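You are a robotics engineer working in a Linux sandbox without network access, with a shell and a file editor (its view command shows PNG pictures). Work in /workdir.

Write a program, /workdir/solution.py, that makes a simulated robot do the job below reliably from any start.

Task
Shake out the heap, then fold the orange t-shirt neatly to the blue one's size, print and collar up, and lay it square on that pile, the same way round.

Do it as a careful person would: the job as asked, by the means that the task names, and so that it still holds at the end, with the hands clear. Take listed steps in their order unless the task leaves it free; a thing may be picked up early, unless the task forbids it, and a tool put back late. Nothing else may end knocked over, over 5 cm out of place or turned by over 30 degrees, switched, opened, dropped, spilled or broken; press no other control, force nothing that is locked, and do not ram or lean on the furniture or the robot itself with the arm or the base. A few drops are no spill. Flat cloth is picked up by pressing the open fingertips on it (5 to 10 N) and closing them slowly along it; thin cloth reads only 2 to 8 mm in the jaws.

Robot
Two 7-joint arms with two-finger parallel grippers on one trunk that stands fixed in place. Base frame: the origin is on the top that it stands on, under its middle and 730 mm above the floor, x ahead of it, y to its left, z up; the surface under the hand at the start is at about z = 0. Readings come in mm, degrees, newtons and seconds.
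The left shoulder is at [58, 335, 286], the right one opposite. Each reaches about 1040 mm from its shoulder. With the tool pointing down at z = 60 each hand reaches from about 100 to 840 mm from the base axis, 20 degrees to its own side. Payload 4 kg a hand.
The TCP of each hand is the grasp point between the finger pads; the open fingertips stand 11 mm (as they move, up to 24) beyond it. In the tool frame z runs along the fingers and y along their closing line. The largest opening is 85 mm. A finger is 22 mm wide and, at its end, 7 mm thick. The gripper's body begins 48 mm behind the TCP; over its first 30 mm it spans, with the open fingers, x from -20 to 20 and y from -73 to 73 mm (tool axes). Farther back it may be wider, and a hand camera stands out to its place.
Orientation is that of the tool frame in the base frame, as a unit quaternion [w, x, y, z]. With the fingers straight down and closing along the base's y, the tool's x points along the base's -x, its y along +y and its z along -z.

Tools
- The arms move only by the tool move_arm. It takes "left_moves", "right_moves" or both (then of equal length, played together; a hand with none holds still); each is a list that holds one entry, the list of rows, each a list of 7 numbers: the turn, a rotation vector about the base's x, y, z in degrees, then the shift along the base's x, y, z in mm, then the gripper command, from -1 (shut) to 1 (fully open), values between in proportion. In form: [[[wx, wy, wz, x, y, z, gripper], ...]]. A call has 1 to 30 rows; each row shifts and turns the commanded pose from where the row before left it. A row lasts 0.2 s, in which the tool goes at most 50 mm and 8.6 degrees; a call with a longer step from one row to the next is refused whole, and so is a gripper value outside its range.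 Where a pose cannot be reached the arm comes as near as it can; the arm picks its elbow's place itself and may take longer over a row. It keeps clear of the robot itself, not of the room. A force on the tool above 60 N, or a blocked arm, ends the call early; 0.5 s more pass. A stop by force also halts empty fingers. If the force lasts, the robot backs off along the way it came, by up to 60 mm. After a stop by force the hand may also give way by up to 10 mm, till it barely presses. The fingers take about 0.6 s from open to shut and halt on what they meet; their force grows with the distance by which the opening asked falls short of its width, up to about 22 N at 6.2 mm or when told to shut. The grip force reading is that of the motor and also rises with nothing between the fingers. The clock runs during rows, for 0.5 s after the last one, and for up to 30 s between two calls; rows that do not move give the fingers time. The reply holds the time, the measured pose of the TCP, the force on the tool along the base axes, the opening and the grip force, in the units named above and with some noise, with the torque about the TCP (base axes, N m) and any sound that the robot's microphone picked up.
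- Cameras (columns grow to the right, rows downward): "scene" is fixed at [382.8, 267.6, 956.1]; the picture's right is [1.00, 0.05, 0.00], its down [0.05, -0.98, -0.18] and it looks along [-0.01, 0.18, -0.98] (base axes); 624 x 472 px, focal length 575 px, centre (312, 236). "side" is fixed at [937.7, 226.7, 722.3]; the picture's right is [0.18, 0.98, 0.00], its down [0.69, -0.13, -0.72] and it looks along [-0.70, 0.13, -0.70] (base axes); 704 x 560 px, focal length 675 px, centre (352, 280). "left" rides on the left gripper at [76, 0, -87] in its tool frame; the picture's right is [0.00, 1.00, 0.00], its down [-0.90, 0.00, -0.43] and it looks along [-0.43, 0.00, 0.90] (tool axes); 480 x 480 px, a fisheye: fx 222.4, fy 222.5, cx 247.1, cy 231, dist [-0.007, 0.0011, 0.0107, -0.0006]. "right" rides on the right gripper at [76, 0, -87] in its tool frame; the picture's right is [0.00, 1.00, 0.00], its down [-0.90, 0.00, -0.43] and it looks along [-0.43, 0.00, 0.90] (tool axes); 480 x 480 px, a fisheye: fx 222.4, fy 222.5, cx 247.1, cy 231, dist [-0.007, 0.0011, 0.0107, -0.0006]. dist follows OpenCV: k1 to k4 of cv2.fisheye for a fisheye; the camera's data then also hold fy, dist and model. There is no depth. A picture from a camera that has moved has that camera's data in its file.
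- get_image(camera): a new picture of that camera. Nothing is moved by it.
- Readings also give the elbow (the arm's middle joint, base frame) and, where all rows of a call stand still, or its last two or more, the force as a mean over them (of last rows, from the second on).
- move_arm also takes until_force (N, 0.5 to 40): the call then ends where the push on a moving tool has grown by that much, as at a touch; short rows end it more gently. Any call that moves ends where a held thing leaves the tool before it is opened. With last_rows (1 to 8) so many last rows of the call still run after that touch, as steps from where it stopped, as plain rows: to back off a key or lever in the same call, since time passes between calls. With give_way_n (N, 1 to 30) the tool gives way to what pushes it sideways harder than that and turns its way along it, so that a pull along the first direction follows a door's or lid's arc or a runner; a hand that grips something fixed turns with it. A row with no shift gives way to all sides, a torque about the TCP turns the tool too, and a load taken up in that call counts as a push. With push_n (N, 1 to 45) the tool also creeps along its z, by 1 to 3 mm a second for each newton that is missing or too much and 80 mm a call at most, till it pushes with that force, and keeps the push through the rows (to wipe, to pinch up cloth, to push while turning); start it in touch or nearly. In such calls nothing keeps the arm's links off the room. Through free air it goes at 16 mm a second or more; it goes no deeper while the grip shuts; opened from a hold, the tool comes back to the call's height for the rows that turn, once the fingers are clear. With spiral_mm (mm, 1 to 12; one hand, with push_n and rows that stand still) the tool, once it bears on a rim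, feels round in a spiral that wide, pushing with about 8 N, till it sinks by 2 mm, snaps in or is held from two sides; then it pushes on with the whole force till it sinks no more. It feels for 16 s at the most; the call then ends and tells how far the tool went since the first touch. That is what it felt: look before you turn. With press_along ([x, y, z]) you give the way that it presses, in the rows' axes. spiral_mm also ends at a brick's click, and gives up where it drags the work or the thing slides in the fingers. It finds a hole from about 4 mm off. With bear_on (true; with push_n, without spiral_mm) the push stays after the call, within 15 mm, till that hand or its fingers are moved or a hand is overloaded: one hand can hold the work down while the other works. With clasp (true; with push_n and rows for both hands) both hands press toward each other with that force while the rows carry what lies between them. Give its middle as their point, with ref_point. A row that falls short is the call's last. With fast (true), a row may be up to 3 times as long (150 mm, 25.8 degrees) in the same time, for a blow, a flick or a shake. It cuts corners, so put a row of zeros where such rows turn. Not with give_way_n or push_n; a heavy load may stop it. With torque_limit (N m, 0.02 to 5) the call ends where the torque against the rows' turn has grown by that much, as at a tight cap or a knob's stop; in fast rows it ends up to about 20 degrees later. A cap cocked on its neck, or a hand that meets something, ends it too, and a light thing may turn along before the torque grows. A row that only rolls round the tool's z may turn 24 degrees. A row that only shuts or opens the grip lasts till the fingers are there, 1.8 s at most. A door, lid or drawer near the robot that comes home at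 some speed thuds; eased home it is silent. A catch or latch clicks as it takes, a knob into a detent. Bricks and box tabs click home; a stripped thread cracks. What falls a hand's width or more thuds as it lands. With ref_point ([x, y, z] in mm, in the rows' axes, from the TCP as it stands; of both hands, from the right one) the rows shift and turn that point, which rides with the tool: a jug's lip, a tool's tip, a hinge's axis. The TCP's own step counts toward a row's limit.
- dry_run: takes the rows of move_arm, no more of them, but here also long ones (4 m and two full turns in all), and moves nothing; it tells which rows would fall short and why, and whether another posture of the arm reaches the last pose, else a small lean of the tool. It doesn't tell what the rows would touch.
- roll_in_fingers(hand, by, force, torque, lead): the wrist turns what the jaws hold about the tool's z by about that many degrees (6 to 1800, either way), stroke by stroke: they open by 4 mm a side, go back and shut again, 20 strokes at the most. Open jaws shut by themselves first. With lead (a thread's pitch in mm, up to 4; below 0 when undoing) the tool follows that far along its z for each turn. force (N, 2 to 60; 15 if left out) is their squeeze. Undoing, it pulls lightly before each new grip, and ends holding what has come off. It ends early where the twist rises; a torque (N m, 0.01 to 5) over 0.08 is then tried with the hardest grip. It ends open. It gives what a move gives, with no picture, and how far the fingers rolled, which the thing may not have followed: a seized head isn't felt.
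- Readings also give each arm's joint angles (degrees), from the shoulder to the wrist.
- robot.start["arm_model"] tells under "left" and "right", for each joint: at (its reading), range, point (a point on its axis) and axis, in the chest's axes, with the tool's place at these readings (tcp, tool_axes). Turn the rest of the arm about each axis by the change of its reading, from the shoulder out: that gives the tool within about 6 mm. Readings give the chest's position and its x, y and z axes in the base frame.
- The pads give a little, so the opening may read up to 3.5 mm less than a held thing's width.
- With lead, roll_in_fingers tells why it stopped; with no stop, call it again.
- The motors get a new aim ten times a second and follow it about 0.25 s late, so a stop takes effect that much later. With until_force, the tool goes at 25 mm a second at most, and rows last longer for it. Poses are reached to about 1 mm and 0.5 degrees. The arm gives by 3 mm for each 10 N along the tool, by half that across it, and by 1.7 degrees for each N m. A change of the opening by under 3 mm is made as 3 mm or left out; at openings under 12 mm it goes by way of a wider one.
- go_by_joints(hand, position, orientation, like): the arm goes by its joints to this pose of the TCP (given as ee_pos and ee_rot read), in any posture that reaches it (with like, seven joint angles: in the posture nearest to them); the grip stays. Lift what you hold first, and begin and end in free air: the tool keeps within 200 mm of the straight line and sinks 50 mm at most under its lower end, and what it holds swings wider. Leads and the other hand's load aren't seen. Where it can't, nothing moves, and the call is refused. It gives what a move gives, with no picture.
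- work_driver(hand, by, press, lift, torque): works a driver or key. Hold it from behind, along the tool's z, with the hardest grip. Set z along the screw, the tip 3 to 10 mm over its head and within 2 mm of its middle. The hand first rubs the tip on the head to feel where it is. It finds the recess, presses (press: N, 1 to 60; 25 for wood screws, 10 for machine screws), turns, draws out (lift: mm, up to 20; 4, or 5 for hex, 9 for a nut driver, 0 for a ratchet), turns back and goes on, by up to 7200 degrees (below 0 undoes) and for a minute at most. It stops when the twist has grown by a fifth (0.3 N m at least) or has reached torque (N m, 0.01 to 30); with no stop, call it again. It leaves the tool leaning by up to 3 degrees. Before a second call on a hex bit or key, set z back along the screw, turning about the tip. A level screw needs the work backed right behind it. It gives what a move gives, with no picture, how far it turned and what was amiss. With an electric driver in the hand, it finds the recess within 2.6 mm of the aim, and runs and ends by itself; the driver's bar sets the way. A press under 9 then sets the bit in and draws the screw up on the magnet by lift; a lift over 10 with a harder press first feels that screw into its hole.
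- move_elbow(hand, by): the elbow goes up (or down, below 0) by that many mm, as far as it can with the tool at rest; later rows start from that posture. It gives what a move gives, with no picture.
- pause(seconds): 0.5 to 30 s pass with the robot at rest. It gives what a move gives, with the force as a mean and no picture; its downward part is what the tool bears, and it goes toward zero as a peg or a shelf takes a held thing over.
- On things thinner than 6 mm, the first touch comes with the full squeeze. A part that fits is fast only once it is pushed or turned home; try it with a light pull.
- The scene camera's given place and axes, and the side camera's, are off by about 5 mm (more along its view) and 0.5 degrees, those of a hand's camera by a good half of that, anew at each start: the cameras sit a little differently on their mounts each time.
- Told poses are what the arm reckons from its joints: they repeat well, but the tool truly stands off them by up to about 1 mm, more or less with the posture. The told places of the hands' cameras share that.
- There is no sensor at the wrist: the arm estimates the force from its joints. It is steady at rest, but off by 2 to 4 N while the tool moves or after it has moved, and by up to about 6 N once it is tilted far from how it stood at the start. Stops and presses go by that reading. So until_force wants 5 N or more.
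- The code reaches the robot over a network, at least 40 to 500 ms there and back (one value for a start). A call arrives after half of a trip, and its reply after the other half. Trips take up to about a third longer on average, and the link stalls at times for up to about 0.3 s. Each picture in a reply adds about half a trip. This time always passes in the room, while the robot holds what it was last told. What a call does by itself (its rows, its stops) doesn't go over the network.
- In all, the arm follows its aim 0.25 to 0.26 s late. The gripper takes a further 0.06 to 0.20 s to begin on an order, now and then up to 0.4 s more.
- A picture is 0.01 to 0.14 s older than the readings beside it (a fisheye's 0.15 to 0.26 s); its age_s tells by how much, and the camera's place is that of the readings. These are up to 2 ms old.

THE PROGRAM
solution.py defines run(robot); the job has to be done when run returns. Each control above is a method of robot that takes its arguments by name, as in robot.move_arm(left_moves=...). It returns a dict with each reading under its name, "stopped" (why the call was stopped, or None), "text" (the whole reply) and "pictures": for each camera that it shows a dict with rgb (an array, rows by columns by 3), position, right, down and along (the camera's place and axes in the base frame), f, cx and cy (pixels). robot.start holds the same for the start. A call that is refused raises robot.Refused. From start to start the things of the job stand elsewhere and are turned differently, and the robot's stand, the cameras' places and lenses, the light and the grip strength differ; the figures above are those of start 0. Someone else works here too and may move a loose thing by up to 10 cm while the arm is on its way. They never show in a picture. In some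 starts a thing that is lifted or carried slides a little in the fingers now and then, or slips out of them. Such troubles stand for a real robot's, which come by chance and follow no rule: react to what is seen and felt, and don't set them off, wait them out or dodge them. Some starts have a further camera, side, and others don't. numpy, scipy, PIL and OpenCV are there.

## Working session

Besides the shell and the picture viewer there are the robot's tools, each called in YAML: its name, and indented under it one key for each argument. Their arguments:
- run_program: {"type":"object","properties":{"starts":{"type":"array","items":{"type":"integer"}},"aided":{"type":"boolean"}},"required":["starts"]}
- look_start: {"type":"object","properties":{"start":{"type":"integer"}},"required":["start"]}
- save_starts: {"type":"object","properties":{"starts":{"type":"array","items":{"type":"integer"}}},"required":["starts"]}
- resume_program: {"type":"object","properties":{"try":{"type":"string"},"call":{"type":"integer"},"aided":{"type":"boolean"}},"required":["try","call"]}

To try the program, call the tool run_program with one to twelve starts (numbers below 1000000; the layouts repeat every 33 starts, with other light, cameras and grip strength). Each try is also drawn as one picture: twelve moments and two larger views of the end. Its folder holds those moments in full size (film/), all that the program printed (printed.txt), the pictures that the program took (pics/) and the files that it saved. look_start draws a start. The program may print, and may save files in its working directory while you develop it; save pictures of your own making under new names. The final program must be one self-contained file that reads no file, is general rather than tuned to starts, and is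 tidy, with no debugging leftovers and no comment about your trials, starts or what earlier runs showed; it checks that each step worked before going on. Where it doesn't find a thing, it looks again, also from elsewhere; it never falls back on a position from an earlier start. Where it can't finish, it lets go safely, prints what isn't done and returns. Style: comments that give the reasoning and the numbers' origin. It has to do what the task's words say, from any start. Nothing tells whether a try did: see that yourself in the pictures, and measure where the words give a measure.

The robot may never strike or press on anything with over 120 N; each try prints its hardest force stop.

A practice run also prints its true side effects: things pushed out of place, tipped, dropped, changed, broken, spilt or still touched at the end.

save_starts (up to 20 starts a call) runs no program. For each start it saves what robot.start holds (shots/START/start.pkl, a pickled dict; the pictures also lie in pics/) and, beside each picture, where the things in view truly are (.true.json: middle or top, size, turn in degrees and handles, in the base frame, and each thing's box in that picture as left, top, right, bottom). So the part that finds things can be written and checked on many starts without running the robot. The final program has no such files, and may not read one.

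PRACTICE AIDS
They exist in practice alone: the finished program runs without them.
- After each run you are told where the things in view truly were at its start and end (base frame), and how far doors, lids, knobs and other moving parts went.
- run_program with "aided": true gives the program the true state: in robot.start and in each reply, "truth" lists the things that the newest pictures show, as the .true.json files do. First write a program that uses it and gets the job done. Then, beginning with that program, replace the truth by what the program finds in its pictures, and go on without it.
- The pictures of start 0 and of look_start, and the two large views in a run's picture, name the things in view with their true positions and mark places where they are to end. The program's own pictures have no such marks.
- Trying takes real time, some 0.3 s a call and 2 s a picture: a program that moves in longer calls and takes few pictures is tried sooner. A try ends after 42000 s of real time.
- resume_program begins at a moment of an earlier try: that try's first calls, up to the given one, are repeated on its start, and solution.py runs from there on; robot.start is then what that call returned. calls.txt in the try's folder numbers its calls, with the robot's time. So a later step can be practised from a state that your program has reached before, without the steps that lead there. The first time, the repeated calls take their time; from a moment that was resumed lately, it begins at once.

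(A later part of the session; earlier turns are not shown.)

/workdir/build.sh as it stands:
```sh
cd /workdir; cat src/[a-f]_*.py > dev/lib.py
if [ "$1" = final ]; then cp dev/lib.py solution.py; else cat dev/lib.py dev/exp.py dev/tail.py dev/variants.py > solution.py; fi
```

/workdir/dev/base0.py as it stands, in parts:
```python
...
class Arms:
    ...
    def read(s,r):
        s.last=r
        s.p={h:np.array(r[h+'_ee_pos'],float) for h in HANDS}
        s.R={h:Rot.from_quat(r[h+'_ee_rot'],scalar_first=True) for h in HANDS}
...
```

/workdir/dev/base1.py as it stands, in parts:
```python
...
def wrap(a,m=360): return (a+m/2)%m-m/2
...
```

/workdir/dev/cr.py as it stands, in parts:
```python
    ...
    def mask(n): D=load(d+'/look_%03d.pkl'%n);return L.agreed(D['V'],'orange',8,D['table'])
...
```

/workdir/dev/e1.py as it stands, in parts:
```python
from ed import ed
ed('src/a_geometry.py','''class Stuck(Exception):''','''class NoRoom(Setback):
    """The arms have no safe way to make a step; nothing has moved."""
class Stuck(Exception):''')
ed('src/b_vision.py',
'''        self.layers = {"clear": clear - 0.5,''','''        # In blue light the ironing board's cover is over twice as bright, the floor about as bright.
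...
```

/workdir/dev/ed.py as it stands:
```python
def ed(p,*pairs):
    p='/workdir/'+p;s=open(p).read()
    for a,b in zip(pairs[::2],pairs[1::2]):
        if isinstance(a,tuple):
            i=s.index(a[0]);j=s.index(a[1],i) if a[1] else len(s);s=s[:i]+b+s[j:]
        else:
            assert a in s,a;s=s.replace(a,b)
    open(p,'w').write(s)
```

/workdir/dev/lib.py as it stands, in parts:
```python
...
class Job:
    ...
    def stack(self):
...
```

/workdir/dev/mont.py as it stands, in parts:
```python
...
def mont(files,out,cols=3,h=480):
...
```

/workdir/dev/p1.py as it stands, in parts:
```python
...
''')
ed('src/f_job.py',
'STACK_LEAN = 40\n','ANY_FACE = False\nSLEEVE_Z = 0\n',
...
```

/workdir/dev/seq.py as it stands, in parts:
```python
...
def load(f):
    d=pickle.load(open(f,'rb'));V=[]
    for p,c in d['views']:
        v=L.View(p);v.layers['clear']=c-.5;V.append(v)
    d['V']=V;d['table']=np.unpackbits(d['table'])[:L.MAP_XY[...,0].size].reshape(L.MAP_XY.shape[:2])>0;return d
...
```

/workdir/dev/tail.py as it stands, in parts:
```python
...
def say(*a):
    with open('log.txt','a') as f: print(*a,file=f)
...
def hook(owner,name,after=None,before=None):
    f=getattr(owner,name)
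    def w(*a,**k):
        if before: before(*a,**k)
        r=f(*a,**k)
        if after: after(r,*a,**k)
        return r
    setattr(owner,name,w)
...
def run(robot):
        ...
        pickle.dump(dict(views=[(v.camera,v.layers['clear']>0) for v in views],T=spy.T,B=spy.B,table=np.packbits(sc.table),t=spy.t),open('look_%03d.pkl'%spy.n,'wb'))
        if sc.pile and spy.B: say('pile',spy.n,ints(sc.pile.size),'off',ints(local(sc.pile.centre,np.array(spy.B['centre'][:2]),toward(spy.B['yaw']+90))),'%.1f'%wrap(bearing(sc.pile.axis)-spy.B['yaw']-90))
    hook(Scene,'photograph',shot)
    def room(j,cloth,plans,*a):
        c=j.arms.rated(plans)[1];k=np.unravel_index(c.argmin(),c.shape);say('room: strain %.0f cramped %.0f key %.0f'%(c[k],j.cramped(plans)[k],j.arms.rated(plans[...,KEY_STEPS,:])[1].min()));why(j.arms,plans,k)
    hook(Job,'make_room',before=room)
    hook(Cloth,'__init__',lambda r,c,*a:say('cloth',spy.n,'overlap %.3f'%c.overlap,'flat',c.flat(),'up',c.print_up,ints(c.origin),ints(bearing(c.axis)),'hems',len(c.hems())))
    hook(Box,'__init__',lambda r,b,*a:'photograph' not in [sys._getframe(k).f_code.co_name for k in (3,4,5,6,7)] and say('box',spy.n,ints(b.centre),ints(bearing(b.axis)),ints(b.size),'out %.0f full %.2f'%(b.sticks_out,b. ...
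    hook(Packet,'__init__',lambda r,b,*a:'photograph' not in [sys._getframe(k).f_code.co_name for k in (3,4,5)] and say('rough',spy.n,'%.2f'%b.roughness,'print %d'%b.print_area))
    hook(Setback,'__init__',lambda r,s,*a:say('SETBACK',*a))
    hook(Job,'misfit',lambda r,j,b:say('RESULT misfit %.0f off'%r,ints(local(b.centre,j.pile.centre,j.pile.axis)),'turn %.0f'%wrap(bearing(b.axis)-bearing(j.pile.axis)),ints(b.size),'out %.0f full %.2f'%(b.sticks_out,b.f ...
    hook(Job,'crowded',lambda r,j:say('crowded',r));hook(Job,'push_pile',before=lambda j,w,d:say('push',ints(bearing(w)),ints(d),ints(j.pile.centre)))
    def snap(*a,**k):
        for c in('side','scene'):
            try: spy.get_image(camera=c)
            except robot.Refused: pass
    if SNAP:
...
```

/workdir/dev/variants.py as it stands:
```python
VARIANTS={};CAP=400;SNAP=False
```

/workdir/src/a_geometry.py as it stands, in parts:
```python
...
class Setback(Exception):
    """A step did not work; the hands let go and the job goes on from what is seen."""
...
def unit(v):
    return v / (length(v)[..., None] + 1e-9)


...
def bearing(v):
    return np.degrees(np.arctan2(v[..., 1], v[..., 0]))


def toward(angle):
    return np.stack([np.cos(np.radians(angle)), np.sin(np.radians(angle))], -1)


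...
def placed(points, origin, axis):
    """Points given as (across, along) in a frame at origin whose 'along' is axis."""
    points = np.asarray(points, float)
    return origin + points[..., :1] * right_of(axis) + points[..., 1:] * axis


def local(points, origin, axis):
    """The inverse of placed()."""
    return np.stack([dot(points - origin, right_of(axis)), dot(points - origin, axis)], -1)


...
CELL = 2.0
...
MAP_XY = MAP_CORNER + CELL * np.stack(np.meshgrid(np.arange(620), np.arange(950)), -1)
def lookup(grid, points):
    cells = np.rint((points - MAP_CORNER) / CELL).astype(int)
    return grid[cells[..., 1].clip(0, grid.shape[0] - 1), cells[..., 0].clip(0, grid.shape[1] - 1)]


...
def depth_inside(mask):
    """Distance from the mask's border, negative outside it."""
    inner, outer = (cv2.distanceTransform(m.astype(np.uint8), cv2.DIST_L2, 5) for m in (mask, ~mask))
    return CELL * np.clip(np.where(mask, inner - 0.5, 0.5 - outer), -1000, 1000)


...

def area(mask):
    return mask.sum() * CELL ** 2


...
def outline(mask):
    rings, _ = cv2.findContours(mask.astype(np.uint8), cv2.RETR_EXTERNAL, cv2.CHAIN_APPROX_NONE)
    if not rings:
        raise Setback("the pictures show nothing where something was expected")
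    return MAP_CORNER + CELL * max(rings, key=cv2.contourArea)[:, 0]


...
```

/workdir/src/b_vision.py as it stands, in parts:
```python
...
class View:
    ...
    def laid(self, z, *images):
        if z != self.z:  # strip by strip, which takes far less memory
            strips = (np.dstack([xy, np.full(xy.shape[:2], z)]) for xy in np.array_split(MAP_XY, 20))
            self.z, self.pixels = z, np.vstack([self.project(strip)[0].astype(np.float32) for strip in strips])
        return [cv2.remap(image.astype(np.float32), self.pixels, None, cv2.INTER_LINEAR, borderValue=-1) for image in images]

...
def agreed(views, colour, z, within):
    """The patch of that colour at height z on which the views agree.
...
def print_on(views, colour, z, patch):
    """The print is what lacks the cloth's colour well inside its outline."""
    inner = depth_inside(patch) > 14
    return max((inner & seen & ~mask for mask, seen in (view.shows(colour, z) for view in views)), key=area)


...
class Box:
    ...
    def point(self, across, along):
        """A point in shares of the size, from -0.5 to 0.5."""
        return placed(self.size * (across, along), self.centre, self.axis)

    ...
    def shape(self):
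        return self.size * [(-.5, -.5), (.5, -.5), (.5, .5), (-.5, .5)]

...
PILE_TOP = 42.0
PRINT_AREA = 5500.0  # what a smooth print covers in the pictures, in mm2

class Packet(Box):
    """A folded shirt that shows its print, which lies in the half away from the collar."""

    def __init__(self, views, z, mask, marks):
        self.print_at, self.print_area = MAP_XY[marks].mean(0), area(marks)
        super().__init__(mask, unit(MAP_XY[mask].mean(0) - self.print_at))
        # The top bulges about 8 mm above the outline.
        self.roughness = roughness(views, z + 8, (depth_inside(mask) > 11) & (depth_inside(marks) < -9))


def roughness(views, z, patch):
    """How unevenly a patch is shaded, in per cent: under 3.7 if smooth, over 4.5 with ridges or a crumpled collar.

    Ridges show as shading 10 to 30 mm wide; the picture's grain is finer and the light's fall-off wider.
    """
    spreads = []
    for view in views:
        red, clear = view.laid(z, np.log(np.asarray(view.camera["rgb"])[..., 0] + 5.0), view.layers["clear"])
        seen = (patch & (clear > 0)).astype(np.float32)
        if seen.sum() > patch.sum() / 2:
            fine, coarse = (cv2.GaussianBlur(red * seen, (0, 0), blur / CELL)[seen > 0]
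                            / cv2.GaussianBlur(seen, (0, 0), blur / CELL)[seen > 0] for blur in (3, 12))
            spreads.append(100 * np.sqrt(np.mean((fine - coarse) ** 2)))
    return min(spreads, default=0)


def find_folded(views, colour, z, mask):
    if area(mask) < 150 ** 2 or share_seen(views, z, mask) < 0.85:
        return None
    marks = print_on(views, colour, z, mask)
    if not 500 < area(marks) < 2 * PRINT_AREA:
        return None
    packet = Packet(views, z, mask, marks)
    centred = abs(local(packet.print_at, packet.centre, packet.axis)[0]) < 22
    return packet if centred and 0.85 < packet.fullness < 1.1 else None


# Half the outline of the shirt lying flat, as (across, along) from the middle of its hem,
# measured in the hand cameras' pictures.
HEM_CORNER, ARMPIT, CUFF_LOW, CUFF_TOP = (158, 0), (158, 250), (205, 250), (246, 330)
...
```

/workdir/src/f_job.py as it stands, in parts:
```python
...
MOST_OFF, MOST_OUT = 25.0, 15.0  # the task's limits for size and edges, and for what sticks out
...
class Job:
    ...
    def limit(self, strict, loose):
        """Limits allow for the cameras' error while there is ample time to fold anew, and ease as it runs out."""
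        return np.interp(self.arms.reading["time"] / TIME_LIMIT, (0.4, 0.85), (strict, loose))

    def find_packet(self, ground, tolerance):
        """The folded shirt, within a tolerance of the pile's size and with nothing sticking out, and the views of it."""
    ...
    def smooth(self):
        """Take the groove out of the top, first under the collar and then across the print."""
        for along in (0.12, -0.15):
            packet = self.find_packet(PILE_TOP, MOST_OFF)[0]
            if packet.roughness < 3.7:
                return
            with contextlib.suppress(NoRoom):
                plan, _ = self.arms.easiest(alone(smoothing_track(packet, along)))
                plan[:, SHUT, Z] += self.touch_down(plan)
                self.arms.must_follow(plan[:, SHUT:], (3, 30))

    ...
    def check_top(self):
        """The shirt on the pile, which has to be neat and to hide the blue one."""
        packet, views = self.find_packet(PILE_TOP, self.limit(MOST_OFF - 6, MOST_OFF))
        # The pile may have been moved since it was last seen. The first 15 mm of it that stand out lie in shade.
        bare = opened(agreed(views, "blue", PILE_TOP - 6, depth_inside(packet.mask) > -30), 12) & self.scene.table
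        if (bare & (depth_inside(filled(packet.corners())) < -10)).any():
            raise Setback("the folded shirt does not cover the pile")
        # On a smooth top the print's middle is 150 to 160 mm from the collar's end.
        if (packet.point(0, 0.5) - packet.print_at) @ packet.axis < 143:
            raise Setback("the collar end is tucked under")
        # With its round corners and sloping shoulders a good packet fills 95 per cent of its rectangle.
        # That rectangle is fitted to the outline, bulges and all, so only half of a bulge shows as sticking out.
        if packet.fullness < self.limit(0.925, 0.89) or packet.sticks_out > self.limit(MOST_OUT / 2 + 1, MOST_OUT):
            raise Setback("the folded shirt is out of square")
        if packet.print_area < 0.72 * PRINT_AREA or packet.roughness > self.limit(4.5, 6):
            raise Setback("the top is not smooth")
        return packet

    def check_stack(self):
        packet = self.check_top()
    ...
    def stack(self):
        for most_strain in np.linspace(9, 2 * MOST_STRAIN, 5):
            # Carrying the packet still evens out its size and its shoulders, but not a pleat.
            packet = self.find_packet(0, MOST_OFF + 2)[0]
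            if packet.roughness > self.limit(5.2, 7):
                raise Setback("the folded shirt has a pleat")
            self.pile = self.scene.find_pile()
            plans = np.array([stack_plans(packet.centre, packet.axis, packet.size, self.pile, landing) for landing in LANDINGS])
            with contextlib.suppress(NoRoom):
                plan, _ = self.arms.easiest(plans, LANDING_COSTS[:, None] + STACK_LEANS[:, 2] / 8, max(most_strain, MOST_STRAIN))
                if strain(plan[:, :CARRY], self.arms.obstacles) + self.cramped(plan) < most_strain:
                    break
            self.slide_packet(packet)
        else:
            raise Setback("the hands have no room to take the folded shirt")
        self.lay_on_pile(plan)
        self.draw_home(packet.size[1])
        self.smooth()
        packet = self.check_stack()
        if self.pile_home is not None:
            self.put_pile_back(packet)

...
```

```bash
cd /workdir/dev; cat > nk.py <<'EOF'
import re,glob,sys,pickle
from fs import *
from multiprocessing import Pool
def one(d):
    out=[]
    try: log=open(d+'/log.txt').read()
    except Exception: return out
    for n in sorted(set(map(int,re.findall(r'box (\d+) \S+ \S+ \[\d+,[12]\d\d\]',log)))):
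        try: D=load(d+'/look_%03d.pkl'%n)
        except Exception as e: continue
        T=D['T']
        if not T: continue
        z=54 if T['centre'][2]>40 else 12
        M=L.agreed(D['V'],'orange',z,D['table'])
        try: B=L.find_folded(D['V'],'orange',z,M)
        except Exception as e: B=None
        if B is None: continue
        out.append((d[8:],n,z,np.packbits(M),np.packbits(L.print_on(D['V'],'orange',z,M)),B.axis,B.centre,B.size,B.roughness,T['neck']))
    return out
if __name__=='__main__':
    pickle.dump(sum(Pool(2).map(one,sorted(glob.glob('../runs/025_start*')+glob.glob('../runs/01[569]_start*')),1),[]),open('nk.pkl','wb'))
EOF
time OMP_NUM_THREADS=1 python3 nk.py
cat > nk2.py <<'EOF'
import pickle,numpy as np,lib as L,cv2
U=lambda p:np.unpackbits(p)[:L.MAP_XY[...,0].size].reshape(L.MAP_XY.shape[:2])>0
X=[]
for d,n,z,pm,pk,ax,c,sz,ro,nk in pickle.load(open('nk.pkl','rb')):
    q=L.local(L.MAP_XY[U(pk)],c,ax);m=q.mean(0);k=L.local(np.array(nk[:2]),c,ax)
    a1=L.wrap(cv2.minAreaRect(q.astype(np.float32))[2],90)
    a2=L.wrap(L.bearing(np.linalg.eigh(np.cov(q.T))[1][:,1]),180)
    a3=np.degrees(np.polyfit(*q.T,1)[0])
    X.append((z,k[0],m[0],a1,a2,a3,k[1]-m[1]))
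    if abs(k[0])>12: print(d,n,z,np.round(X[-1][1:],1))
X=np.array(X)
for z in(12,54):
  Y=X[X[:,0]==z];print(z,len(Y),'sd',Y[:,1].std().round(1),'print only',(Y[:,1]-Y[:,2]).std().round(1))
  for j in(3,4,5):
    A=np.c_[Y[:,2],Y[:,j],np.ones(len(Y))];w=np.linalg.lstsq(A,Y[:,1])[0];r=Y[:,1]-A@w;print(' ',j,w.round(2),r.std().round(1),np.abs(r).max().round())
EOF
python3 nk2.py
```

```text
015_start300 75 12 [ -16.3   -7.8    2.3    8.7    3.3 -155.7]
015_start303 124 12 [-35.9   2.3  19.   -1.   -0.7  95.1]
015_start303 132 12 [ 40.5   4.9  18.1  52.2  16.7 -91.7]
015_start310 9 12 [-91.9  12.9  -6.3 -68.8 -15.6  33.4]
015_start313 103 12 [-12.9 -16.1  31.3  16.5   6.7 132.5]
015_start315 84 12 [ 21.9   2.2   9.5  15.6   7.3 109.1]
015_start315 87 12 [ 22.5  11.5   8.   10.2   4.2 112.2]
015_start315 93 12 [ 15.5   9.6   5.5   8.6   3.7 117.6]
015_start315 96 12 [ 15.1   2.1   8.   13.1   6.3 110. ]
015_start315 130 12 [-97.5  -0.5   7.4  45.5   8.3  22.2]
015_start317 2 12 [-56.6  -6.9 -15.4  78.2  29.6  98.1]
015_start317 8 12 [-62.5  -8.1   2.9  78.5  38.3 105.1]
015_start317 34 12 [ 9.990e+01 -1.000e-01 -2.410e+01 -6.060e+01 -1.320e+01 -1.028e+02]
015_start317 97 12 [ 18.   10.6   4.2   1.9   0.9 142.5]
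015_start317 100 12 [ 14.7  -1.3   8.5  21.4   9.2 138.8]
015_start317 107 12 [ 21.8  -1.9  11.9  12.8   5.8 142.3]
015_start317 110 12 [ 18.1   0.4  21.5  20.6   9.4 143.1]
015_start317 129 54 [ 20.1  -1.4   1.4  12.2   5.2 143.7]
015_start317 142 12 [-88.4  -0.8 -17.2   1.4   0.6  70.4]
015_start318 138 12 [-16.6   4.    3.5  16.9  13.7 -76. ]
015_start318 180 12 [-16.4 -16.    5.1   4.3   3.6 -63.9]
016_start331 139 12 [28.2  8.6 19.  23.9 13.  68.9]
016_start331 142 12 [28.   6.7 18.8 23.9 12.3 67.8]
016_start334 107 12 [ 13.1 -10.    7.1  12.8   6.2 154.5]
016_start334 126 54 [ 12.1   4.1   6.4  13.    5.6 107.7]
016_start340 2 12 [-89.3   5.6  31.4 -48.2 -55.1  36.8]
016_start340 113 12 [ 19.5   5.6  -0.8  -3.5  -1.2 154.1]
016_start340 116 12 [ 12.7   6.8   4.    9.5   2.7 146.6]
016_start340 122 12 [ 15.6  -0.3   1.4  -2.9  -1.1 156.4]
016_start342 2 12 [-58.4   4.    6.1 -13.6  -7.5 111. ]
016_start342 85 12 [ 99.   10.7 -23.  -16.6  -9.5 125.2]
016_start342 159 12 [ 22.5  -1.6   2.    8.9   4.4 147.6]
016_start342 163 12 [ 16.    3.7  10.4   9.6   5.2 144.9]
016_start342 169 12 [ 19.8  -1.1   5.5  10.7   5.2 147.3]
016_start342 173 12 [ 26.1 -11.7 -38.5  30.4  13.5 147.9]
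016_start343 97 12 [-14.9 -12.7  -1.4  -1.5  -0.8 158. ]
016_start343 187 12 [ -37.6  -13.4    4.5  -86.4  -39.8 -112.6]
016_start343 190 12 [ -36.7  -12.7  -18.5   78.2   86.4 -109.8]
016_start343 196 12 [ -35.6  -12.4  -18.1   81.2   70.7 -107.4]
016_start343 202 12 [ -37.8  -11.3  -17.1   87.1   29.2 -110.9]
016_start343 216 12 [ -38.7  -12.9    6.3  -87.6  -29.3 -108.8]
016_start344 2 12 [-49.  -11.7  -8.8  65.7  39.5 107.9]
016_start344 306 12 [-19.3  -1.6   2.7 -39.8  -3.8 -70.1]
016_start345 92 12 [-12.4   3.  -43.2  -2.3  -0.9 142.5]
016_start345 133 12 [ 37.1   6.8  -6.2 -11.1  -7.4  86.9]
016_start345 141 12 [ 13.8  -5.7  24.9 -52.9 -26.2 121.2]
016_start345 323 54 [-15.3  -7.4   5.5  10.8   4.5 126. ]
016_start353 94 12 [ 13.3   0.7  -1.3  -6.4  -2.  155.1]
016_start353 103 12 [ 15.6   1.   -3.1 -11.7  -4.1 158.4]
016_start353 106 12 [ 14.   -1.8  -2.    0.    0.  163.1]
016_start353 124 54 [ 14.2   1.9   0.4  -1.4  -0.6 139.4]
016_start354 103 12 [ 18.8  -0.2  31.7   9.2   3.2 141. ]
016_start354 107 12 [ 21.5   6.2 -28.7  10.7   2.7 135.7]
016_start354 113 12 [ 12.8  -2.7   4.6   4.6   1.4 142.1]
016_start357 130 12 [ 20.8   9.8   7.9  26.9  11.5 133.8]
016_start357 133 12 [ 19.1  18.3  19.1  29.4  13.6 134.3]
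016_start357 143 12 [ 16.3 -11.1   8.2  20.8  10.8 156. ]
016_start357 296 12 [ 15.9  -0.8  40.2   0.5   0.2 148.5]
016_start357 323 54 [-17.1 -17.1   4.1   7.4   3.  136.4]
016_start358 258 54 [-33.  -18.2   1.   -3.9  -1.6 115. ]
016_start358 302 12 [-84.3  16.3  40.2 -49.1 -37.5 -78.6]
019_start369 90 12 [ 12.8  -9.8   1.2   3.8   1.7 151.5]
019_start369 94 12 [ 17.    2.9  24.5  -5.7  -1.7 145.9]
019_start372 104 12 [-12.8 -19.1  -3.6 -14.5  -5.6 138.6]
019_start374 9 12 [-59.7 -19.3 -12.8 -16.5 -12.8 117.4]
019_start374 100 12 [-15.7 -15.3  -3.4  -2.4  -1.1 153.5]
019_start374 109 12 [-12.4 -13.4   2.1   3.7   1.6 161.6]
019_start374 112 12 [-20.4 -20.1   2.3  10.9   6.1 159.8]
019_start374 129 54 [-91.4   6.1   1.7 -86.2  -2.5   8.7]
019_start379 27 12 [-34.4 -18.9   3.9  87.5   1.9   8.2]
019_start379 102 54 [-90.3  21.7   7.1 -84.2  -3.2  -5. ]
019_start379 136 12 [ 39.3  -1.6 -18.1  75.2  11.8 -17.2]
019_start380 77 12 [-14.5  -7.4   3.7   4.5   1.6 149.9]
019_start380 81 12 [-13.5  -5.7   4.1   6.2   2.1 147.6]
019_start380 87 12 [-17.   -0.3  12.4  11.4   4.6 151.2]
019_start380 91 12 [-19.  -12.6   7.4  10.3   5.2 151.1]
019_start380 109 54 [-20.1  -3.2   8.   10.7   3.9 106.4]
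019_start380 123 54 [-13.3  -4.3   7.9  10.4   4.2 153.3]
019_start380 126 54 [-14.1  -3.9   7.9  11.4   4.8 152.5]
019_start380 129 54 [-12.1  -3.7   7.3   9.    3.8 152.3]
019_start380 132 54 [-12.   -3.9   7.    9.5   4.  152.6]
019_start381 103 12 [ 24.5  12.1   4.2  24.8   9.7 153.1]
019_start381 106 12 [ 25.5  13.5   8.6  29.   12.5 152.3]
019_start381 112 12 [ 16.5  13.7   9.8  29.8  12.9 148.8]
019_start381 115 12 [ 20.5  12.1  12.1  30.5  14.  149.6]
019_start381 122 12 [ 16.4  12.6   9.1  28.4  11.5 148. ]
019_start381 125 12 [ 20.6  11.7  10.1  30.1  11.1 148.5]
019_start381 143 54 [ 15.1  18.6  11.3  23.2   9.8 131.9]
019_start381 176 12 [ 31.5   8.5   8.6 -75.5 -83.  -86.2]
019_start383 2 12 [-58.6 -15.2  -3.1  72.4  86.6  90.8]
019_start383 106 12 [-20.2   6.   11.3  20.6   5.8 150.7]
019_start383 109 12 [-21.7  -1.4  12.7  19.1   8.5 148.1]
019_start383 116 12 [-13.6   0.2   9.2  21.6   8.2 157.1]
019_start383 119 12 [-27.6   0.7  14.9  15.3   5.2 154. ]
019_start388 121 54 [-16.5   1.4   9.6  14.2   6.5 122.6]
019_start388 137 54 [-15.8  -1.1  10.2  10.2   5.1 160.5]
019_start388 156 54 [-20.6  -2.2  42.1  12.4   6.4 164.2]
019_start388 159 54 [-20.2  -2.    5.3  12.8   6.5 164. ]
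019_start388 162 54 [-20.5  -1.8  41.9  12.3   6.3 164. ]
025_start413 74 12 [-22.7 -10.9   8.3   7.2   2.8 145.9]
025_start413 80 12 [-18.8  -3.   19.1   6.7   2.3 140.8]
025_start413 86 12 [-22.   -9.6  22.9  19.9   7.5 149.4]
025_start413 104 54 [-22.8 -12.9   6.    9.3   3.4 106.5]
025_start413 113 54 [-20.4 -13.4   7.1   7.8   3.  151.8]
025_start413 116 54 [-20.6 -13.2   6.4   7.2   2.8 151.9]
025_start413 121 54 [-20.6 -13.1   5.4   6.7   2.6 152.5]
025_start416 2 12 [-56.7 -10.3  -1.2  25.4   3.6 108.6]
025_start416 47 12 [ -63.9   -3.7   39.6   50.8   16.1 -129.5]
025_start416 118 12 [-33.9  -7.3   9.4  22.3   7.6 157.4]
025_start416 123 12 [-31.6 -21.7   8.3  14.3   6.8 156.8]
025_start416 130 12 [-30.1 -16.6  10.6  23.9   9.3 161.5]
025_start416 147 54 [-35.4 -17.8   8.8  19.3   6.4 101. ]
025_start416 158 54 [-34.5 -16.2   6.6  15.8   5.  107.6]
025_start416 161 54 [-34.6 -16.6   6.5  17.5   5.7 107.7]
025_start416 271 12 [ 12.3  -0.7   4.3  12.7   4.7 144.7]
025_start418 243 12 [ 19.  -16.   -8.8  -8.8  -4.  156.4]
025_start419 95 12 [ 17.6 -20.   -5.9   4.5   1.9 154.1]
025_start419 101 12 [ 13.9  -4.4  -3.2  -7.   -2.4 159.9]
025_start419 135 12 [-114.4  -10.1   41.3   12.1    5.7   96.7]
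025_start419 228 12 [-18.2  -6.    3.2   5.5   2.2 142.2]
025_start419 233 12 [-17.8   3.1   3.7   5.6   2.1 144.2]
025_start419 240 12 [-18.3   2.    4.8   9.    3.5 155.3]
025_start419 245 12 [-14.7 -13.4   1.9   5.8   2.7 149.4]
025_start419 256 54 [-13.4  -0.5   1.3   4.    1.5 118. ]
025_start419 267 54 [-13.1  -0.    4.1   5.2   2.  158.8]
025_start419 270 54 [-1.380e+01 -1.000e-01  4.200e+00  6.300e+00  2.400e+00  1.588e+02]
025_start419 275 54 [-1.430e+01 -1.000e-01  4.400e+00  6.300e+00  2.300e+00  1.584e+02]
025_start420 87 12 [ 29.6   6.3  -2.9  -9.4  -4.7 140.4]
025_start420 93 12 [ 35.2  13.   -6.1  -3.1  -1.6 135.9]
025_start420 99 12 [ 2.640e+01  1.300e+00 -5.000e-01 -2.000e-01 -1.000e-01  1.467e+02]
025_start420 116 54 [ 16.9  -1.5  -2.9  -7.6  -2.8 121.4]
025_start420 126 54 [ 18.6  -1.1  -6.1  -6.1  -2.3 149.9]
025_start420 129 54 [ 18.5  -1.   -6.   -6.3  -2.3 150. ]
025_start420 134 54 [ 18.5  -0.7  -6.1  -6.7  -2.5 150.1]
025_start420 142 54 [ 19.7  -1.6   1.7  -4.7  -1.9 148.1]
025_start421 103 54 [-14.3  -1.4   3.6   9.    3.3 103. ]
025_start421 121 54 [-12.   -0.2   1.7   9.3   3.8 156.9]
025_start422 258 12 [ 12.1 -12.8   1.8  14.3   7.1 165.7]
12 231 sd 25.3 print only 24.4
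  3 [ 0.83 -0.44  1.25] 23.8 107.0
  4 [ 0.76 -0.08 -0.33] 24.3 107.0
  5 [ 0.76 -0.1  -0.58] 24.3 106.0
54 118 sd 16.1 print only 17.8
  3 [ 0.27 -0.79 -1.11] 15.2 91.0
  4 [ 0.18  0.53 -6.51] 14.3 43.0
  5 [ 0.13 -0.54 -3.13] 16.0 92.0
real	1m41.680s
user	3m15.046s
sys	0m4.152s
```

```bash
cd /workdir/dev; cat > nk3.py <<'EOF'
import pickle,numpy as np,lib as L,cv2
np.set_printoptions(suppress=True)
U=lambda p:np.unpackbits(p)[:L.MAP_XY[...,0].size].reshape(L.MAP_XY.shape[:2])>0
last={}
for r in pickle.load(open('nk.pkl','rb')):
    if r[2]==54: last[r[0],r[1]//40]=r
X=[];N=[]
for d,n,z,pm,pk,ax,c,sz,ro,nk in last.values():
    q=L.local(L.MAP_XY[U(pk)],c,ax);m=q.mean(0);k=L.local(np.array(nk[:2]),c,ax)
    if sz[1]/2-m[1]<143 or len(q)*4<.72*5500 or k[1]<80: continue
    X.append((k[0],m[0],np.polyfit(*q.T,1)[0],ro));N.append((d,n))
X=np.array(X);A=X[:,1:3];w=np.linalg.lstsq(A,X[:,0])[0];r=X[:,0]-A@w;print(len(X),X[:,0].std(),w,r.std(),abs(r).max())
for n,x,p in sorted(zip(N,X,A@w),key=lambda a:-abs(a[1][0]))[:24]: print(n,x.round(2),'pred %.0f'%p)
print(np.sort(abs(A@w)).round())
EOF
python3 nk3.py
```

```text
38 10.392570394945913 [  0.33601602 -75.18113004] 9.053912901419324 27.36995942314383
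('025_start413', 121) [-20.63 -13.06   0.05   3.49] pred -8
('025_start413', 116) [-20.58 -13.17   0.05   3.46] pred -8
('019_start388', 162) [-20.47  -1.81   0.11   3.52] pred -9
('019_start388', 159) [-20.24  -2.03   0.11   3.61] pred -9
('015_start317', 129) [20.08 -1.42  0.09  5.44] pred -7
('025_start420', 142) [19.72 -1.63 -0.03  3.85] pred 2
('016_start357', 323) [-17.12 -17.07   0.05   3.34] pred -10
('016_start345', 323) [-15.29  -7.45   0.08   3.19] pred -8
('025_start419', 275) [-14.34  -0.13   0.04   3.29] pred -3
('025_start421', 121) [-12.04  -0.17   0.07   3.06] pred -5
('019_start380', 132) [-12.01  -3.88   0.07   4.06] pred -7
('015_start300', 151) [-11.44  -2.4    0.05   3.8 ] pred -4
('016_start342', 192) [10.48 -4.54  0.02  4.29] pred -3
('025_start418', 272) [10.03  0.39 -0.03  3.23] pred 2
('025_start414', 273) [-9.85 16.18  0.08  3.44] pred -0
('025_start421', 116) [-9.76 -1.91  0.06  3.09] pred -5
('016_start345', 120) [ 9.7  -9.59  0.02  3.78] pred -5
('019_start374', 154) [ -9.4  -17.23   0.02   3.47] pred -7
('025_start423', 196) [-7.76 -8.5   0.11  3.34] pred -11
('019_start369', 146) [ 7.21 -0.79 -0.01  3.57] pred 1
('025_start417', 131) [-5.76 -7.49  0.07  2.98] pred -8
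('015_start315', 115) [5.58 7.87 0.08 4.81] pred -3
('019_start383', 152) [4.96 6.82 0.05 3.59] pred -2
('019_start383', 173) [4.39 5.63 0.06 3.51] pred -2
[ 0.  1.  1.  2.  2.  2.  2.  2.  2.  2.  3.  3.  3.  3.  4.  4.  4.  4.
  5.  5.  5.  5.  5.  5.  7.  7.  7.  7.  7.  8.  8.  8.  8.  9.  9. 10.
 11. 12.]
```

```bash
cd /workdir/dev; cat > nk4.py <<'EOF'
import pickle
from fs import *
from multiprocessing import Pool
U=lambda p:np.unpackbits(p)[:L.MAP_XY[...,0].size].reshape(L.MAP_XY.shape[:2])>0
def one(r):
    d,n,z,pm,pk,ax,c,sz,ro,nk=r;D=load(f'../runs/{d}/look_%03d.pkl'%n);M,K=U(pm),U(pk)
    patch=(L.depth_inside(M)>5)&(L.depth_inside(K)<-9);o=[]
    g=L.placed(np.stack(np.meshgrid(np.arange(-110,111,2.),np.arange(0,141,2.)),-1),c,ax)
    for v in D['V']:
        red,clear=v.laid(z+8,np.log(np.asarray(v.camera['rgb'])[...,0]+5.),v.layers['clear']);seen=(patch&(clear>0)).astype(np.float32)
        mp=((g-L.MAP_CORNER)/2).astype(np.float32)
        o.append((cv2.remap(red,mp,None,1),cv2.remap(seen,mp,None,1)))
    return d,n,o,L.local(np.array(nk[:2]),c,ax),sz,ro
if __name__=='__main__':
    R=[]
    for r in pickle.load(open('nk.pkl','rb')):
        d,n,z,pm,pk,ax,c,sz,ro,nk=r
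        q=L.local(L.MAP_XY[U(pk)],c,ax);m=q.mean(0);k=L.local(np.array(nk[:2]),c,ax)
        if z==54 and not(sz[1]/2-m[1]<143 or len(q)*4<.72*5500 or k[1]<80): R.append(r)
    O=Pool(2).map(one,R);pickle.dump(O,open('nk4.pkl','wb'));print(len(O))
    ims=[];S=0
    for d,n,o,k,sz,ro in O:
        for red,seen in o:
            b=lambda s:cv2.GaussianBlur(red*seen,(0,0),s/2)/(cv2.GaussianBlur(seen,(0,0),s/2)+1e-6);h=(b(1.5)-b(6))*(seen>.9)
            S=S+cv2.warpAffine(h,np.float32([[1,0,-k[0]/2],[0,1,(110-k[1])/2]]),h.shape[::-1])
        im=cv2.cvtColor(cv2.resize(np.clip(128+h*1500,0,255).astype(np.uint8),None,fx=3,fy=3),cv2.COLOR_GRAY2BGR);cv2.circle(im,(int((k[0]+111)*1.5),int(k[1]*1.5)),4,(0,0,255),-1);ims.append(im)
    S/=2*len(O);im=cv2.cvtColor(cv2.resize(np.clip(128+S*4000,0,255).astype(np.uint8),None,fx=3,fy=3),cv2.COLOR_GRAY2BGR)
    for s in(0,10,20,30,40,46,50):print(s,[ (2*t-110,round(1e3*float(S[t,55+s//2]+S[t,55-s//2])/2)) for t in np.argsort(S[:,55+s//2]+S[:,55-s//2])[:4].tolist()])
    mont([im]+ims[::3][:23],'m.png',4,213)
EOF
OMP_NUM_THREADS=1 python3 nk4.py
```

```text
80
0 [(-60, -15), (-18, -15), (-58, -14), (-16, -14)]
10 [(-18, -17), (-16, -15), (-58, -11), (-56, -11)]
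20 [(-16, -10), (-18, -10), (-14, -7), (-20, -7)]
30 [(-16, -22), (-14, -19), (-18, -18), (-12, -16)]
40 [(-12, -23), (-10, -21), (-14, -18), (-8, -14)]
46 [(-28, -10), (-30, -10), (-26, -9), (-32, -8)]
50 [(-26, -10), (-24, -10), (-22, -8), (-28, -7)]
```

View /workdir/dev/m.png

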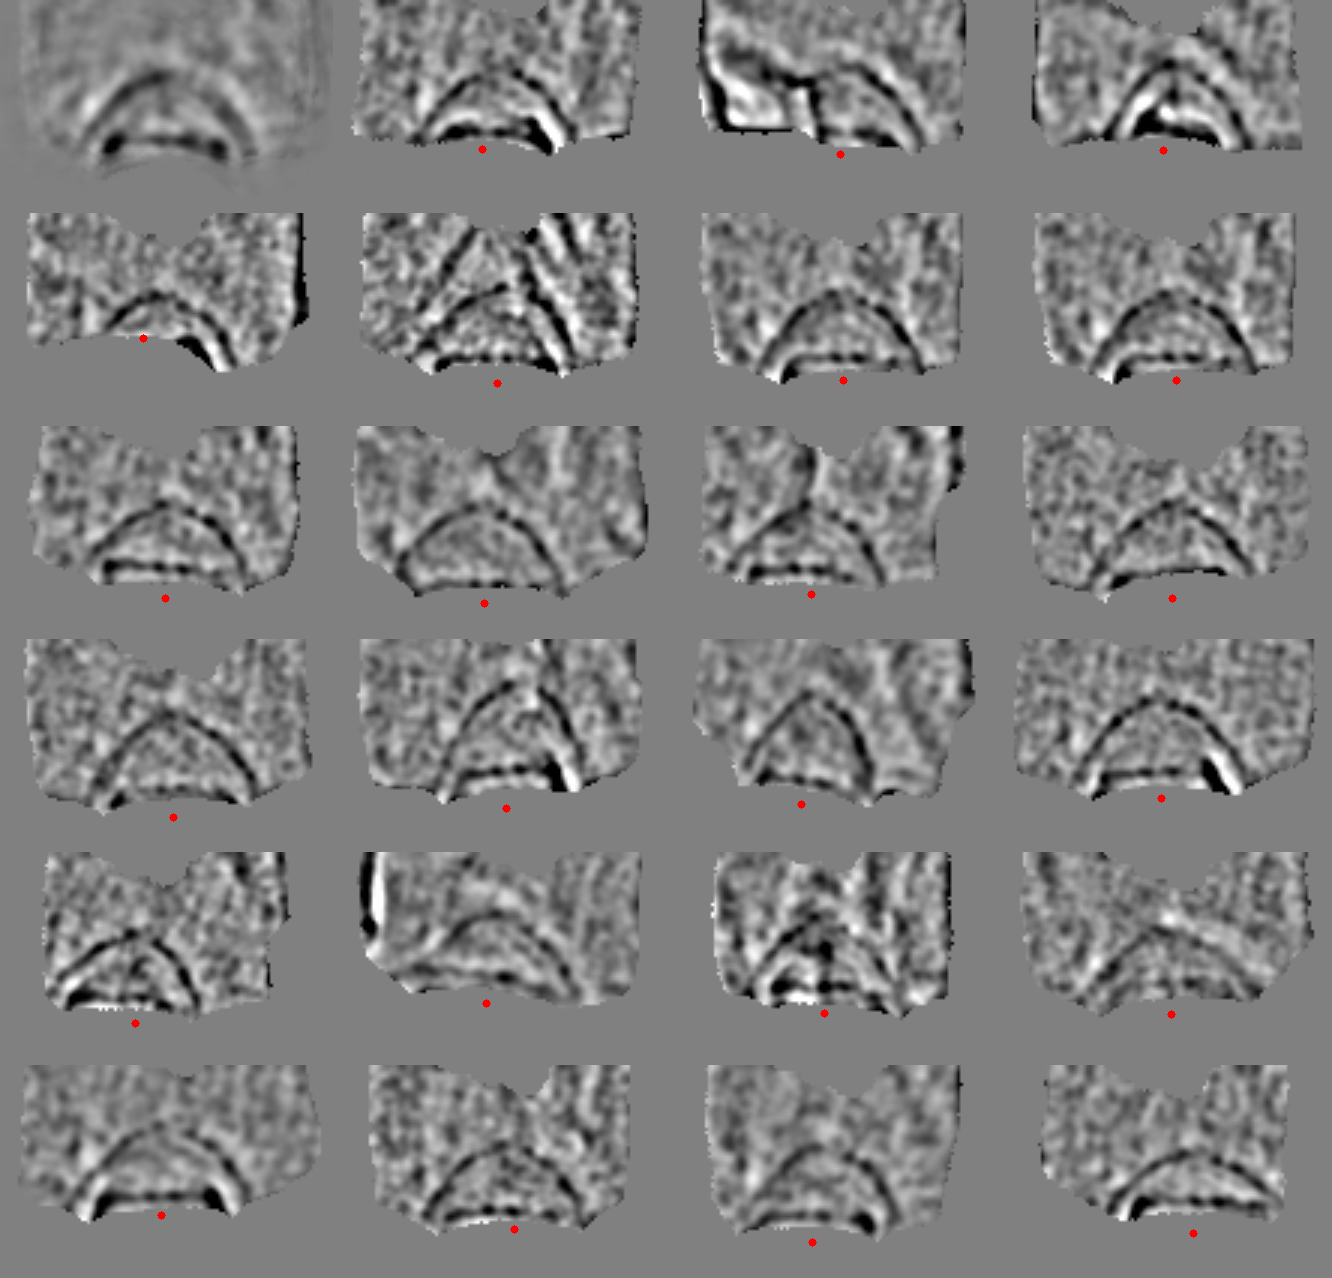

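```bash
cd /workdir/dev; cat > /tmp/e.py <<'EOF'
from ed import ed
ed('src/b_vision.py',
('class Packet(Box):','def find_folded('),
'''class Packet(Box):
    """A folded shirt that shows its print, which lies in the half away from the collar."""

    def __init__(self, z, mask, marks):
        self.z, self.marks, self.print_at = z, marks, MAP_XY[marks].mean(0)
        super().__init__(mask, unit(MAP_XY[mask].mean(0) - self.print_at))

    def shading(self, views, border, blurs):
        """For each view that shows most of the plain top: how much brighter that is, in per cent,
        when blurred finely than when blurred coarsely, and where it is seen."""
        plain = (depth_inside(self.mask) > border) & (depth_inside(self.marks) < -9)
        for view in views:
            # The top bulges about 8 mm above the outline.
            red, clear = view.laid(self.z + 8, np.log(np.asarray(view.camera["rgb"])[..., 0] + 5.0), view.layers["clear"])
            seen = (plain & (clear > 0)).astype(np.float32)
            if seen.sum() > plain.sum() / 2:
                fine, coarse = (blurred(red * seen, blur) / blurred(seen, blur).clip(1e-6) for blur in blurs)
                yield 100 * (fine - coarse) * seen, seen > 0

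    def roughness(self, views):
        """How unevenly the top is shaded: under 3.7 if smooth, over 4.5 with ridges or a crumpled collar.

        Ridges show as shading 10 to 30 mm wide; the picture's grain is finer and the light's fall-off wider.
        """
        return min((np.sqrt(np.mean(shade[seen] ** 2)) for shade, seen in self.shading(views, 11, (3, 12))), default=0)

    def collar_offset(self, views):
        """How far the collar lies beside the middle. Its seam is a thin dark arc, about 100 mm wide and 50 mm deep."""
        # The seam is about 4 per cent darker than the cloth; deep shadows must not count for more.
        shade = sum((shade.clip(-4, 4) for shade, _ in self.shading(views, 5, (1.5, 6))), np.zeros(self.mask.shape))
        offsets = np.array(list(itertools.product(range(-44, 45, 2), range(-34, -3, 2))))
        middles, x = placed(offsets, self.point(0, 0.5), self.axis)[:, None], np.linspace(-1, 1, 25)
        shapes = itertools.product((44, 50, 56), (42, 50, 58, 66), toward(bearing(self.axis) + np.arange(-12, 13, 6)))
        fits = [lookup(shade, placed(np.c_[half_width * x, depth * (x ** 2 - 1)], middles, axis)).sum(1)
                for half_width, depth, axis in shapes]
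        return offsets[np.min(fits, 0).argmin(), 0]


''','Packet(views, z, mask, marks)','Packet(z, mask, marks)')
ed('src/a_geometry.py','''def area(mask):''','''def blurred(grid, sigma):
    return cv2.GaussianBlur(grid, (0, 0), sigma / CELL)


def area(mask):''')
EOF
PYTHONPATH=. python3 /tmp/e.py; cat ../src/[a-f]_*.py > lib.py
cat > nk5.py <<'EOF'
import pickle,time
from fs import *
from multiprocessing import Pool
U=lambda p:np.unpackbits(p)[:L.MAP_XY[...,0].size].reshape(L.MAP_XY.shape[:2])>0
def one(r):
    d,n,z,pm,pk,ax,c,sz,ro,nk=r;D=load(f'../runs/{d}/look_%03d.pkl'%n);P=L.Packet(z,U(pm),U(pk));t=time.time();o=P.collar_offset(D['V']);t=time.time()-t
    return d,n,z,o,L.local(np.array(nk[:2]),c,ax)[0],ro,P.roughness(D['V']),t
if __name__=='__main__':
    R=[]
    for r in pickle.load(open('nk.pkl','rb')):
        d,n,z,pm,pk,ax,c,sz,ro,nk=r
        q=L.local(L.MAP_XY[U(pk)],c,ax);m=q.mean(0);k=L.local(np.array(nk[:2]),c,ax)
        if (z==54 or d[:3] in('025','019')) and not(sz[1]/2-m[1]<143 or len(q)*4<.72*5500 or k[1]<80): R.append(r)
    O=Pool(2).map(one,R)
    for z in(12,54):
        e=np.array([o[3]-o[4] for o in O if o[2]==z and o[5]<5]);print(z,len(e),e.mean(),e.std(),abs(e).max())
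    print(max(abs(o[5]-o[6]) for o in O),max(o[7] for o in O))
    for o in O:
        if max(abs(o[3]),abs(o[4]))>15 or abs(o[3]-o[4])>8: print(*o[:4],'%.0f %.1f'%o[4:6])
EOF
OMP_NUM_THREADS=1 python3 nk5.py
```

```text
12 64 -0.38643378366637315 9.447995817839198 29.582594655886453
54 78 0.5281164829032402 4.63973822984084 12.475720155476779
4.7683716e-07 0.10378170013427734
015_start300 151 54 -2 -11 3.8
015_start317 129 54 0 20 5.4
016_start342 192 54 -2 10 4.3
016_start345 120 54 0 10 3.8
016_start345 323 54 -8 -15 3.2
016_start357 323 54 -8 -17 3.3
019_start366 102 12 -14 3 3.6
019_start369 90 12 0 13 3.8
019_start369 94 12 16 17 3.8
019_start372 104 12 -2 -13 3.2
019_start374 100 12 -12 -16 3.9
019_start374 112 12 -16 -20 4.7
019_start380 77 12 -18 -14 3.9
019_start380 81 12 -16 -14 3.9
019_start380 87 12 -20 -17 4.4
019_start380 91 12 -26 -19 4.7
019_start381 106 12 22 25 6.0
019_start381 122 12 -12 16 5.1
019_start381 125 12 -6 21 5.6
019_start383 106 12 -10 -20 3.8
019_start383 109 12 0 -22 4.1
019_start383 116 12 2 -14 3.4
019_start383 119 12 2 -28 3.9
019_start384 96 12 4 -7 3.4
019_start388 137 54 -14 -16 3.4
019_start388 156 54 -16 -21 3.6
019_start388 159 54 -14 -20 3.6
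019_start388 162 54 -16 -20 3.5
019_start390 131 12 8 -4 4.9
019_start390 143 12 -22 -6 5.3
025_start413 74 12 -20 -23 3.2
025_start413 80 12 -12 -19 3.4
025_start413 86 12 -22 -22 4.0
025_start413 113 54 -22 -20 3.6
025_start413 116 54 -22 -21 3.5
025_start413 121 54 -24 -21 3.5
025_start414 111 12 -24 -12 5.6
025_start414 117 12 -22 -11 5.6
025_start415 118 54 -20 -4 5.3
025_start416 118 12 -16 -34 4.5
025_start416 123 12 -14 -32 5.6
025_start416 130 12 -16 -30 4.4
025_start416 271 12 -12 12 3.9
025_start418 243 12 6 19 4.8
025_start419 95 12 10 18 4.7
025_start419 101 12 -2 14 4.9
025_start419 105 12 -10 9 5.0
025_start419 228 12 -10 -18 2.9
025_start419 233 12 -10 -18 3.0
025_start419 240 12 -10 -18 3.9
025_start419 267 54 -4 -13 3.3
025_start419 275 54 -6 -14 3.3
025_start420 87 12 14 30 3.8
025_start420 99 12 16 26 3.8
025_start420 126 54 24 19 3.0
025_start420 129 54 24 19 3.0
025_start420 134 54 24 18 3.0
025_start420 142 54 22 20 3.9
025_start422 258 12 4 12 4.4
025_start422 282 54 -10 1 2.7
```

```bash
cd /workdir/dev; cat > /tmp/e.py <<'EOF'
from ed import ed
ed('src/b_vision.py',
'''"""For each view that shows most of the plain top: how much brighter that is, in per cent,
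        when blurred finely than when blurred coarsely, and where it is seen."""''',
'''"""Maps of the plain top's shading in per cent, between two scales, and of where it is seen; one pair a view."""''')
ed('src/f_job.py',
'''            packet = self.find_packet(PILE_TOP, MOST_OFF)[0]
            if packet.roughness < 3.7:''','''            packet, views = self.find_packet(PILE_TOP, MOST_OFF)
            if packet.roughness(views) < 3.7:''',
'packet.print_area < 0.72 * PRINT_AREA or packet.roughness >','area(packet.marks) < 0.72 * PRINT_AREA or packet.roughness(views) >',
'''            packet = self.find_packet(0, MOST_OFF + 2)[0]
            if packet.roughness >''','''            packet, views = self.find_packet(0, MOST_OFF + 2)
            if packet.roughness(views) >''',
'''            raise Setback("the top is not smooth")
''','''            raise Setback("the top is not smooth")
        if abs(packet.collar_offset(views)) > self.limit(MOST_OFF - 2, MOST_OFF + 10):  # it is found to about 5 mm
            raise Setback("the collar does not lie in the middle")
''')
ed('src/b_vision.py',
'''        return offsets[np.min(fits, 0).argmin(), 0]''',
'''        # Where no arc stands out, the middle wins.
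        return offsets[(np.min(fits, 0) + np.abs(offsets[:, 0]) / 10).argmin(), 0]''')
ed('dev/tail.py',
'''hook(Packet,'__init__',lambda r,b,*a:'photograph' not in [sys._getframe(k).f_code.co_name for k in (3,4,5)] and say('rough',spy.n,'%.2f'%b.roughness,'print %d'%b.print_area))''',
'''hook(Packet,'roughness',lambda r,b,v:say('rough',spy.n,'%.2f'%r,'print %d'%area(b.marks)))''')
EOF
PYTHONPATH=. python3 /tmp/e.py; cd ..; sh build.sh; cd dev; OMP_NUM_THREADS=1 python3 nk5.py | grep -v " 12 "; cd ..; sh dev/mk.sh "[7,8,9,10]"; tail -4 /tmp/mock/000_start7/log.txt | cut -c1-200
```

```text
12 64 0.08231621633362685 8.82058841312436 29.582594655886453
54 78 0.5281164829032402 4.63973822984084 12.475720155476779
4.7683716e-07 0.11044621467590332
015_start300 151 54 -2 -11 3.8
015_start317 129 54 0 20 5.4
016_start342 192 54 -2 10 4.3
016_start345 120 54 0 10 3.8
016_start345 323 54 -8 -15 3.2
016_start357 323 54 -8 -17 3.3
019_start388 137 54 -14 -16 3.4
019_start388 156 54 -16 -21 3.6
019_start388 159 54 -14 -20 3.6
019_start388 162 54 -16 -20 3.5
025_start413 113 54 -22 -20 3.6
025_start413 116 54 -22 -21 3.5
025_start413 121 54 -24 -21 3.5
025_start415 118 54 -20 -4 5.3
025_start419 267 54 -4 -13 3.3
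025_start419 275 54 -6 -14 3.3
025_start420 126 54 24 19 3.0
025_start420 129 54 24 19 3.0
025_start420 134 54 24 18 3.0
025_start420 142 54 22 20 3.9
025_start422 282 54 -10 1 2.7
1 7 (0, 415, 614) t189 cpu44 lay_b:2/18 stack-:NO66 slide:0/8 stack[0,1]:2/6 OK [0. 0.]
1 8 (-45, 315, 861) t207 cpu57 lay_b:2/8 make_:0/1 stack-:NO43 slide:0/10 stack[1,2]:4/4 OK [0. 0.]
1 9 (0, 415, 806) t192 cpu47 stack-:NO80 slide:0/14 stack[0,0]:2/2 OK [0. 0.]
1 10 (-45, 415, 719) t237 cpu73 push_:0/0 lay_b:7/39 fold_:3/8 make_:2/34 fold[8]:11/11 stack-:NO18 slide:0/9 stack[0,0]:3/3 push_:0/0 OK [ 7. -6.]
box 96 [330,195] 166 [188,224] out 0 full 0.99
rough 96 0.00 print 6184
RESULT misfit 11 off [0,-5] turn 0 [188,224] out 0 full 0.99 print 158
END t 188.3 None None
```

```bash
cd /workdir; sh build.sh final; python3 -c "import solution"; tail -12 solution.py; rm -rf dev/src_027; cp -r src dev/src_027; cp solution.py dev/solution_027.py
```

```text
                self.let_go()


def run(robot):
    job = Job(robot)
    try:
        job.finish()
    except (Stuck, Setback) as reason:
        job.let_go()
        print(f"Not done: {reason}.")
        if job.pile_home is not None:
            print("The pile was pushed aside to make space and is not back in its place.")
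```

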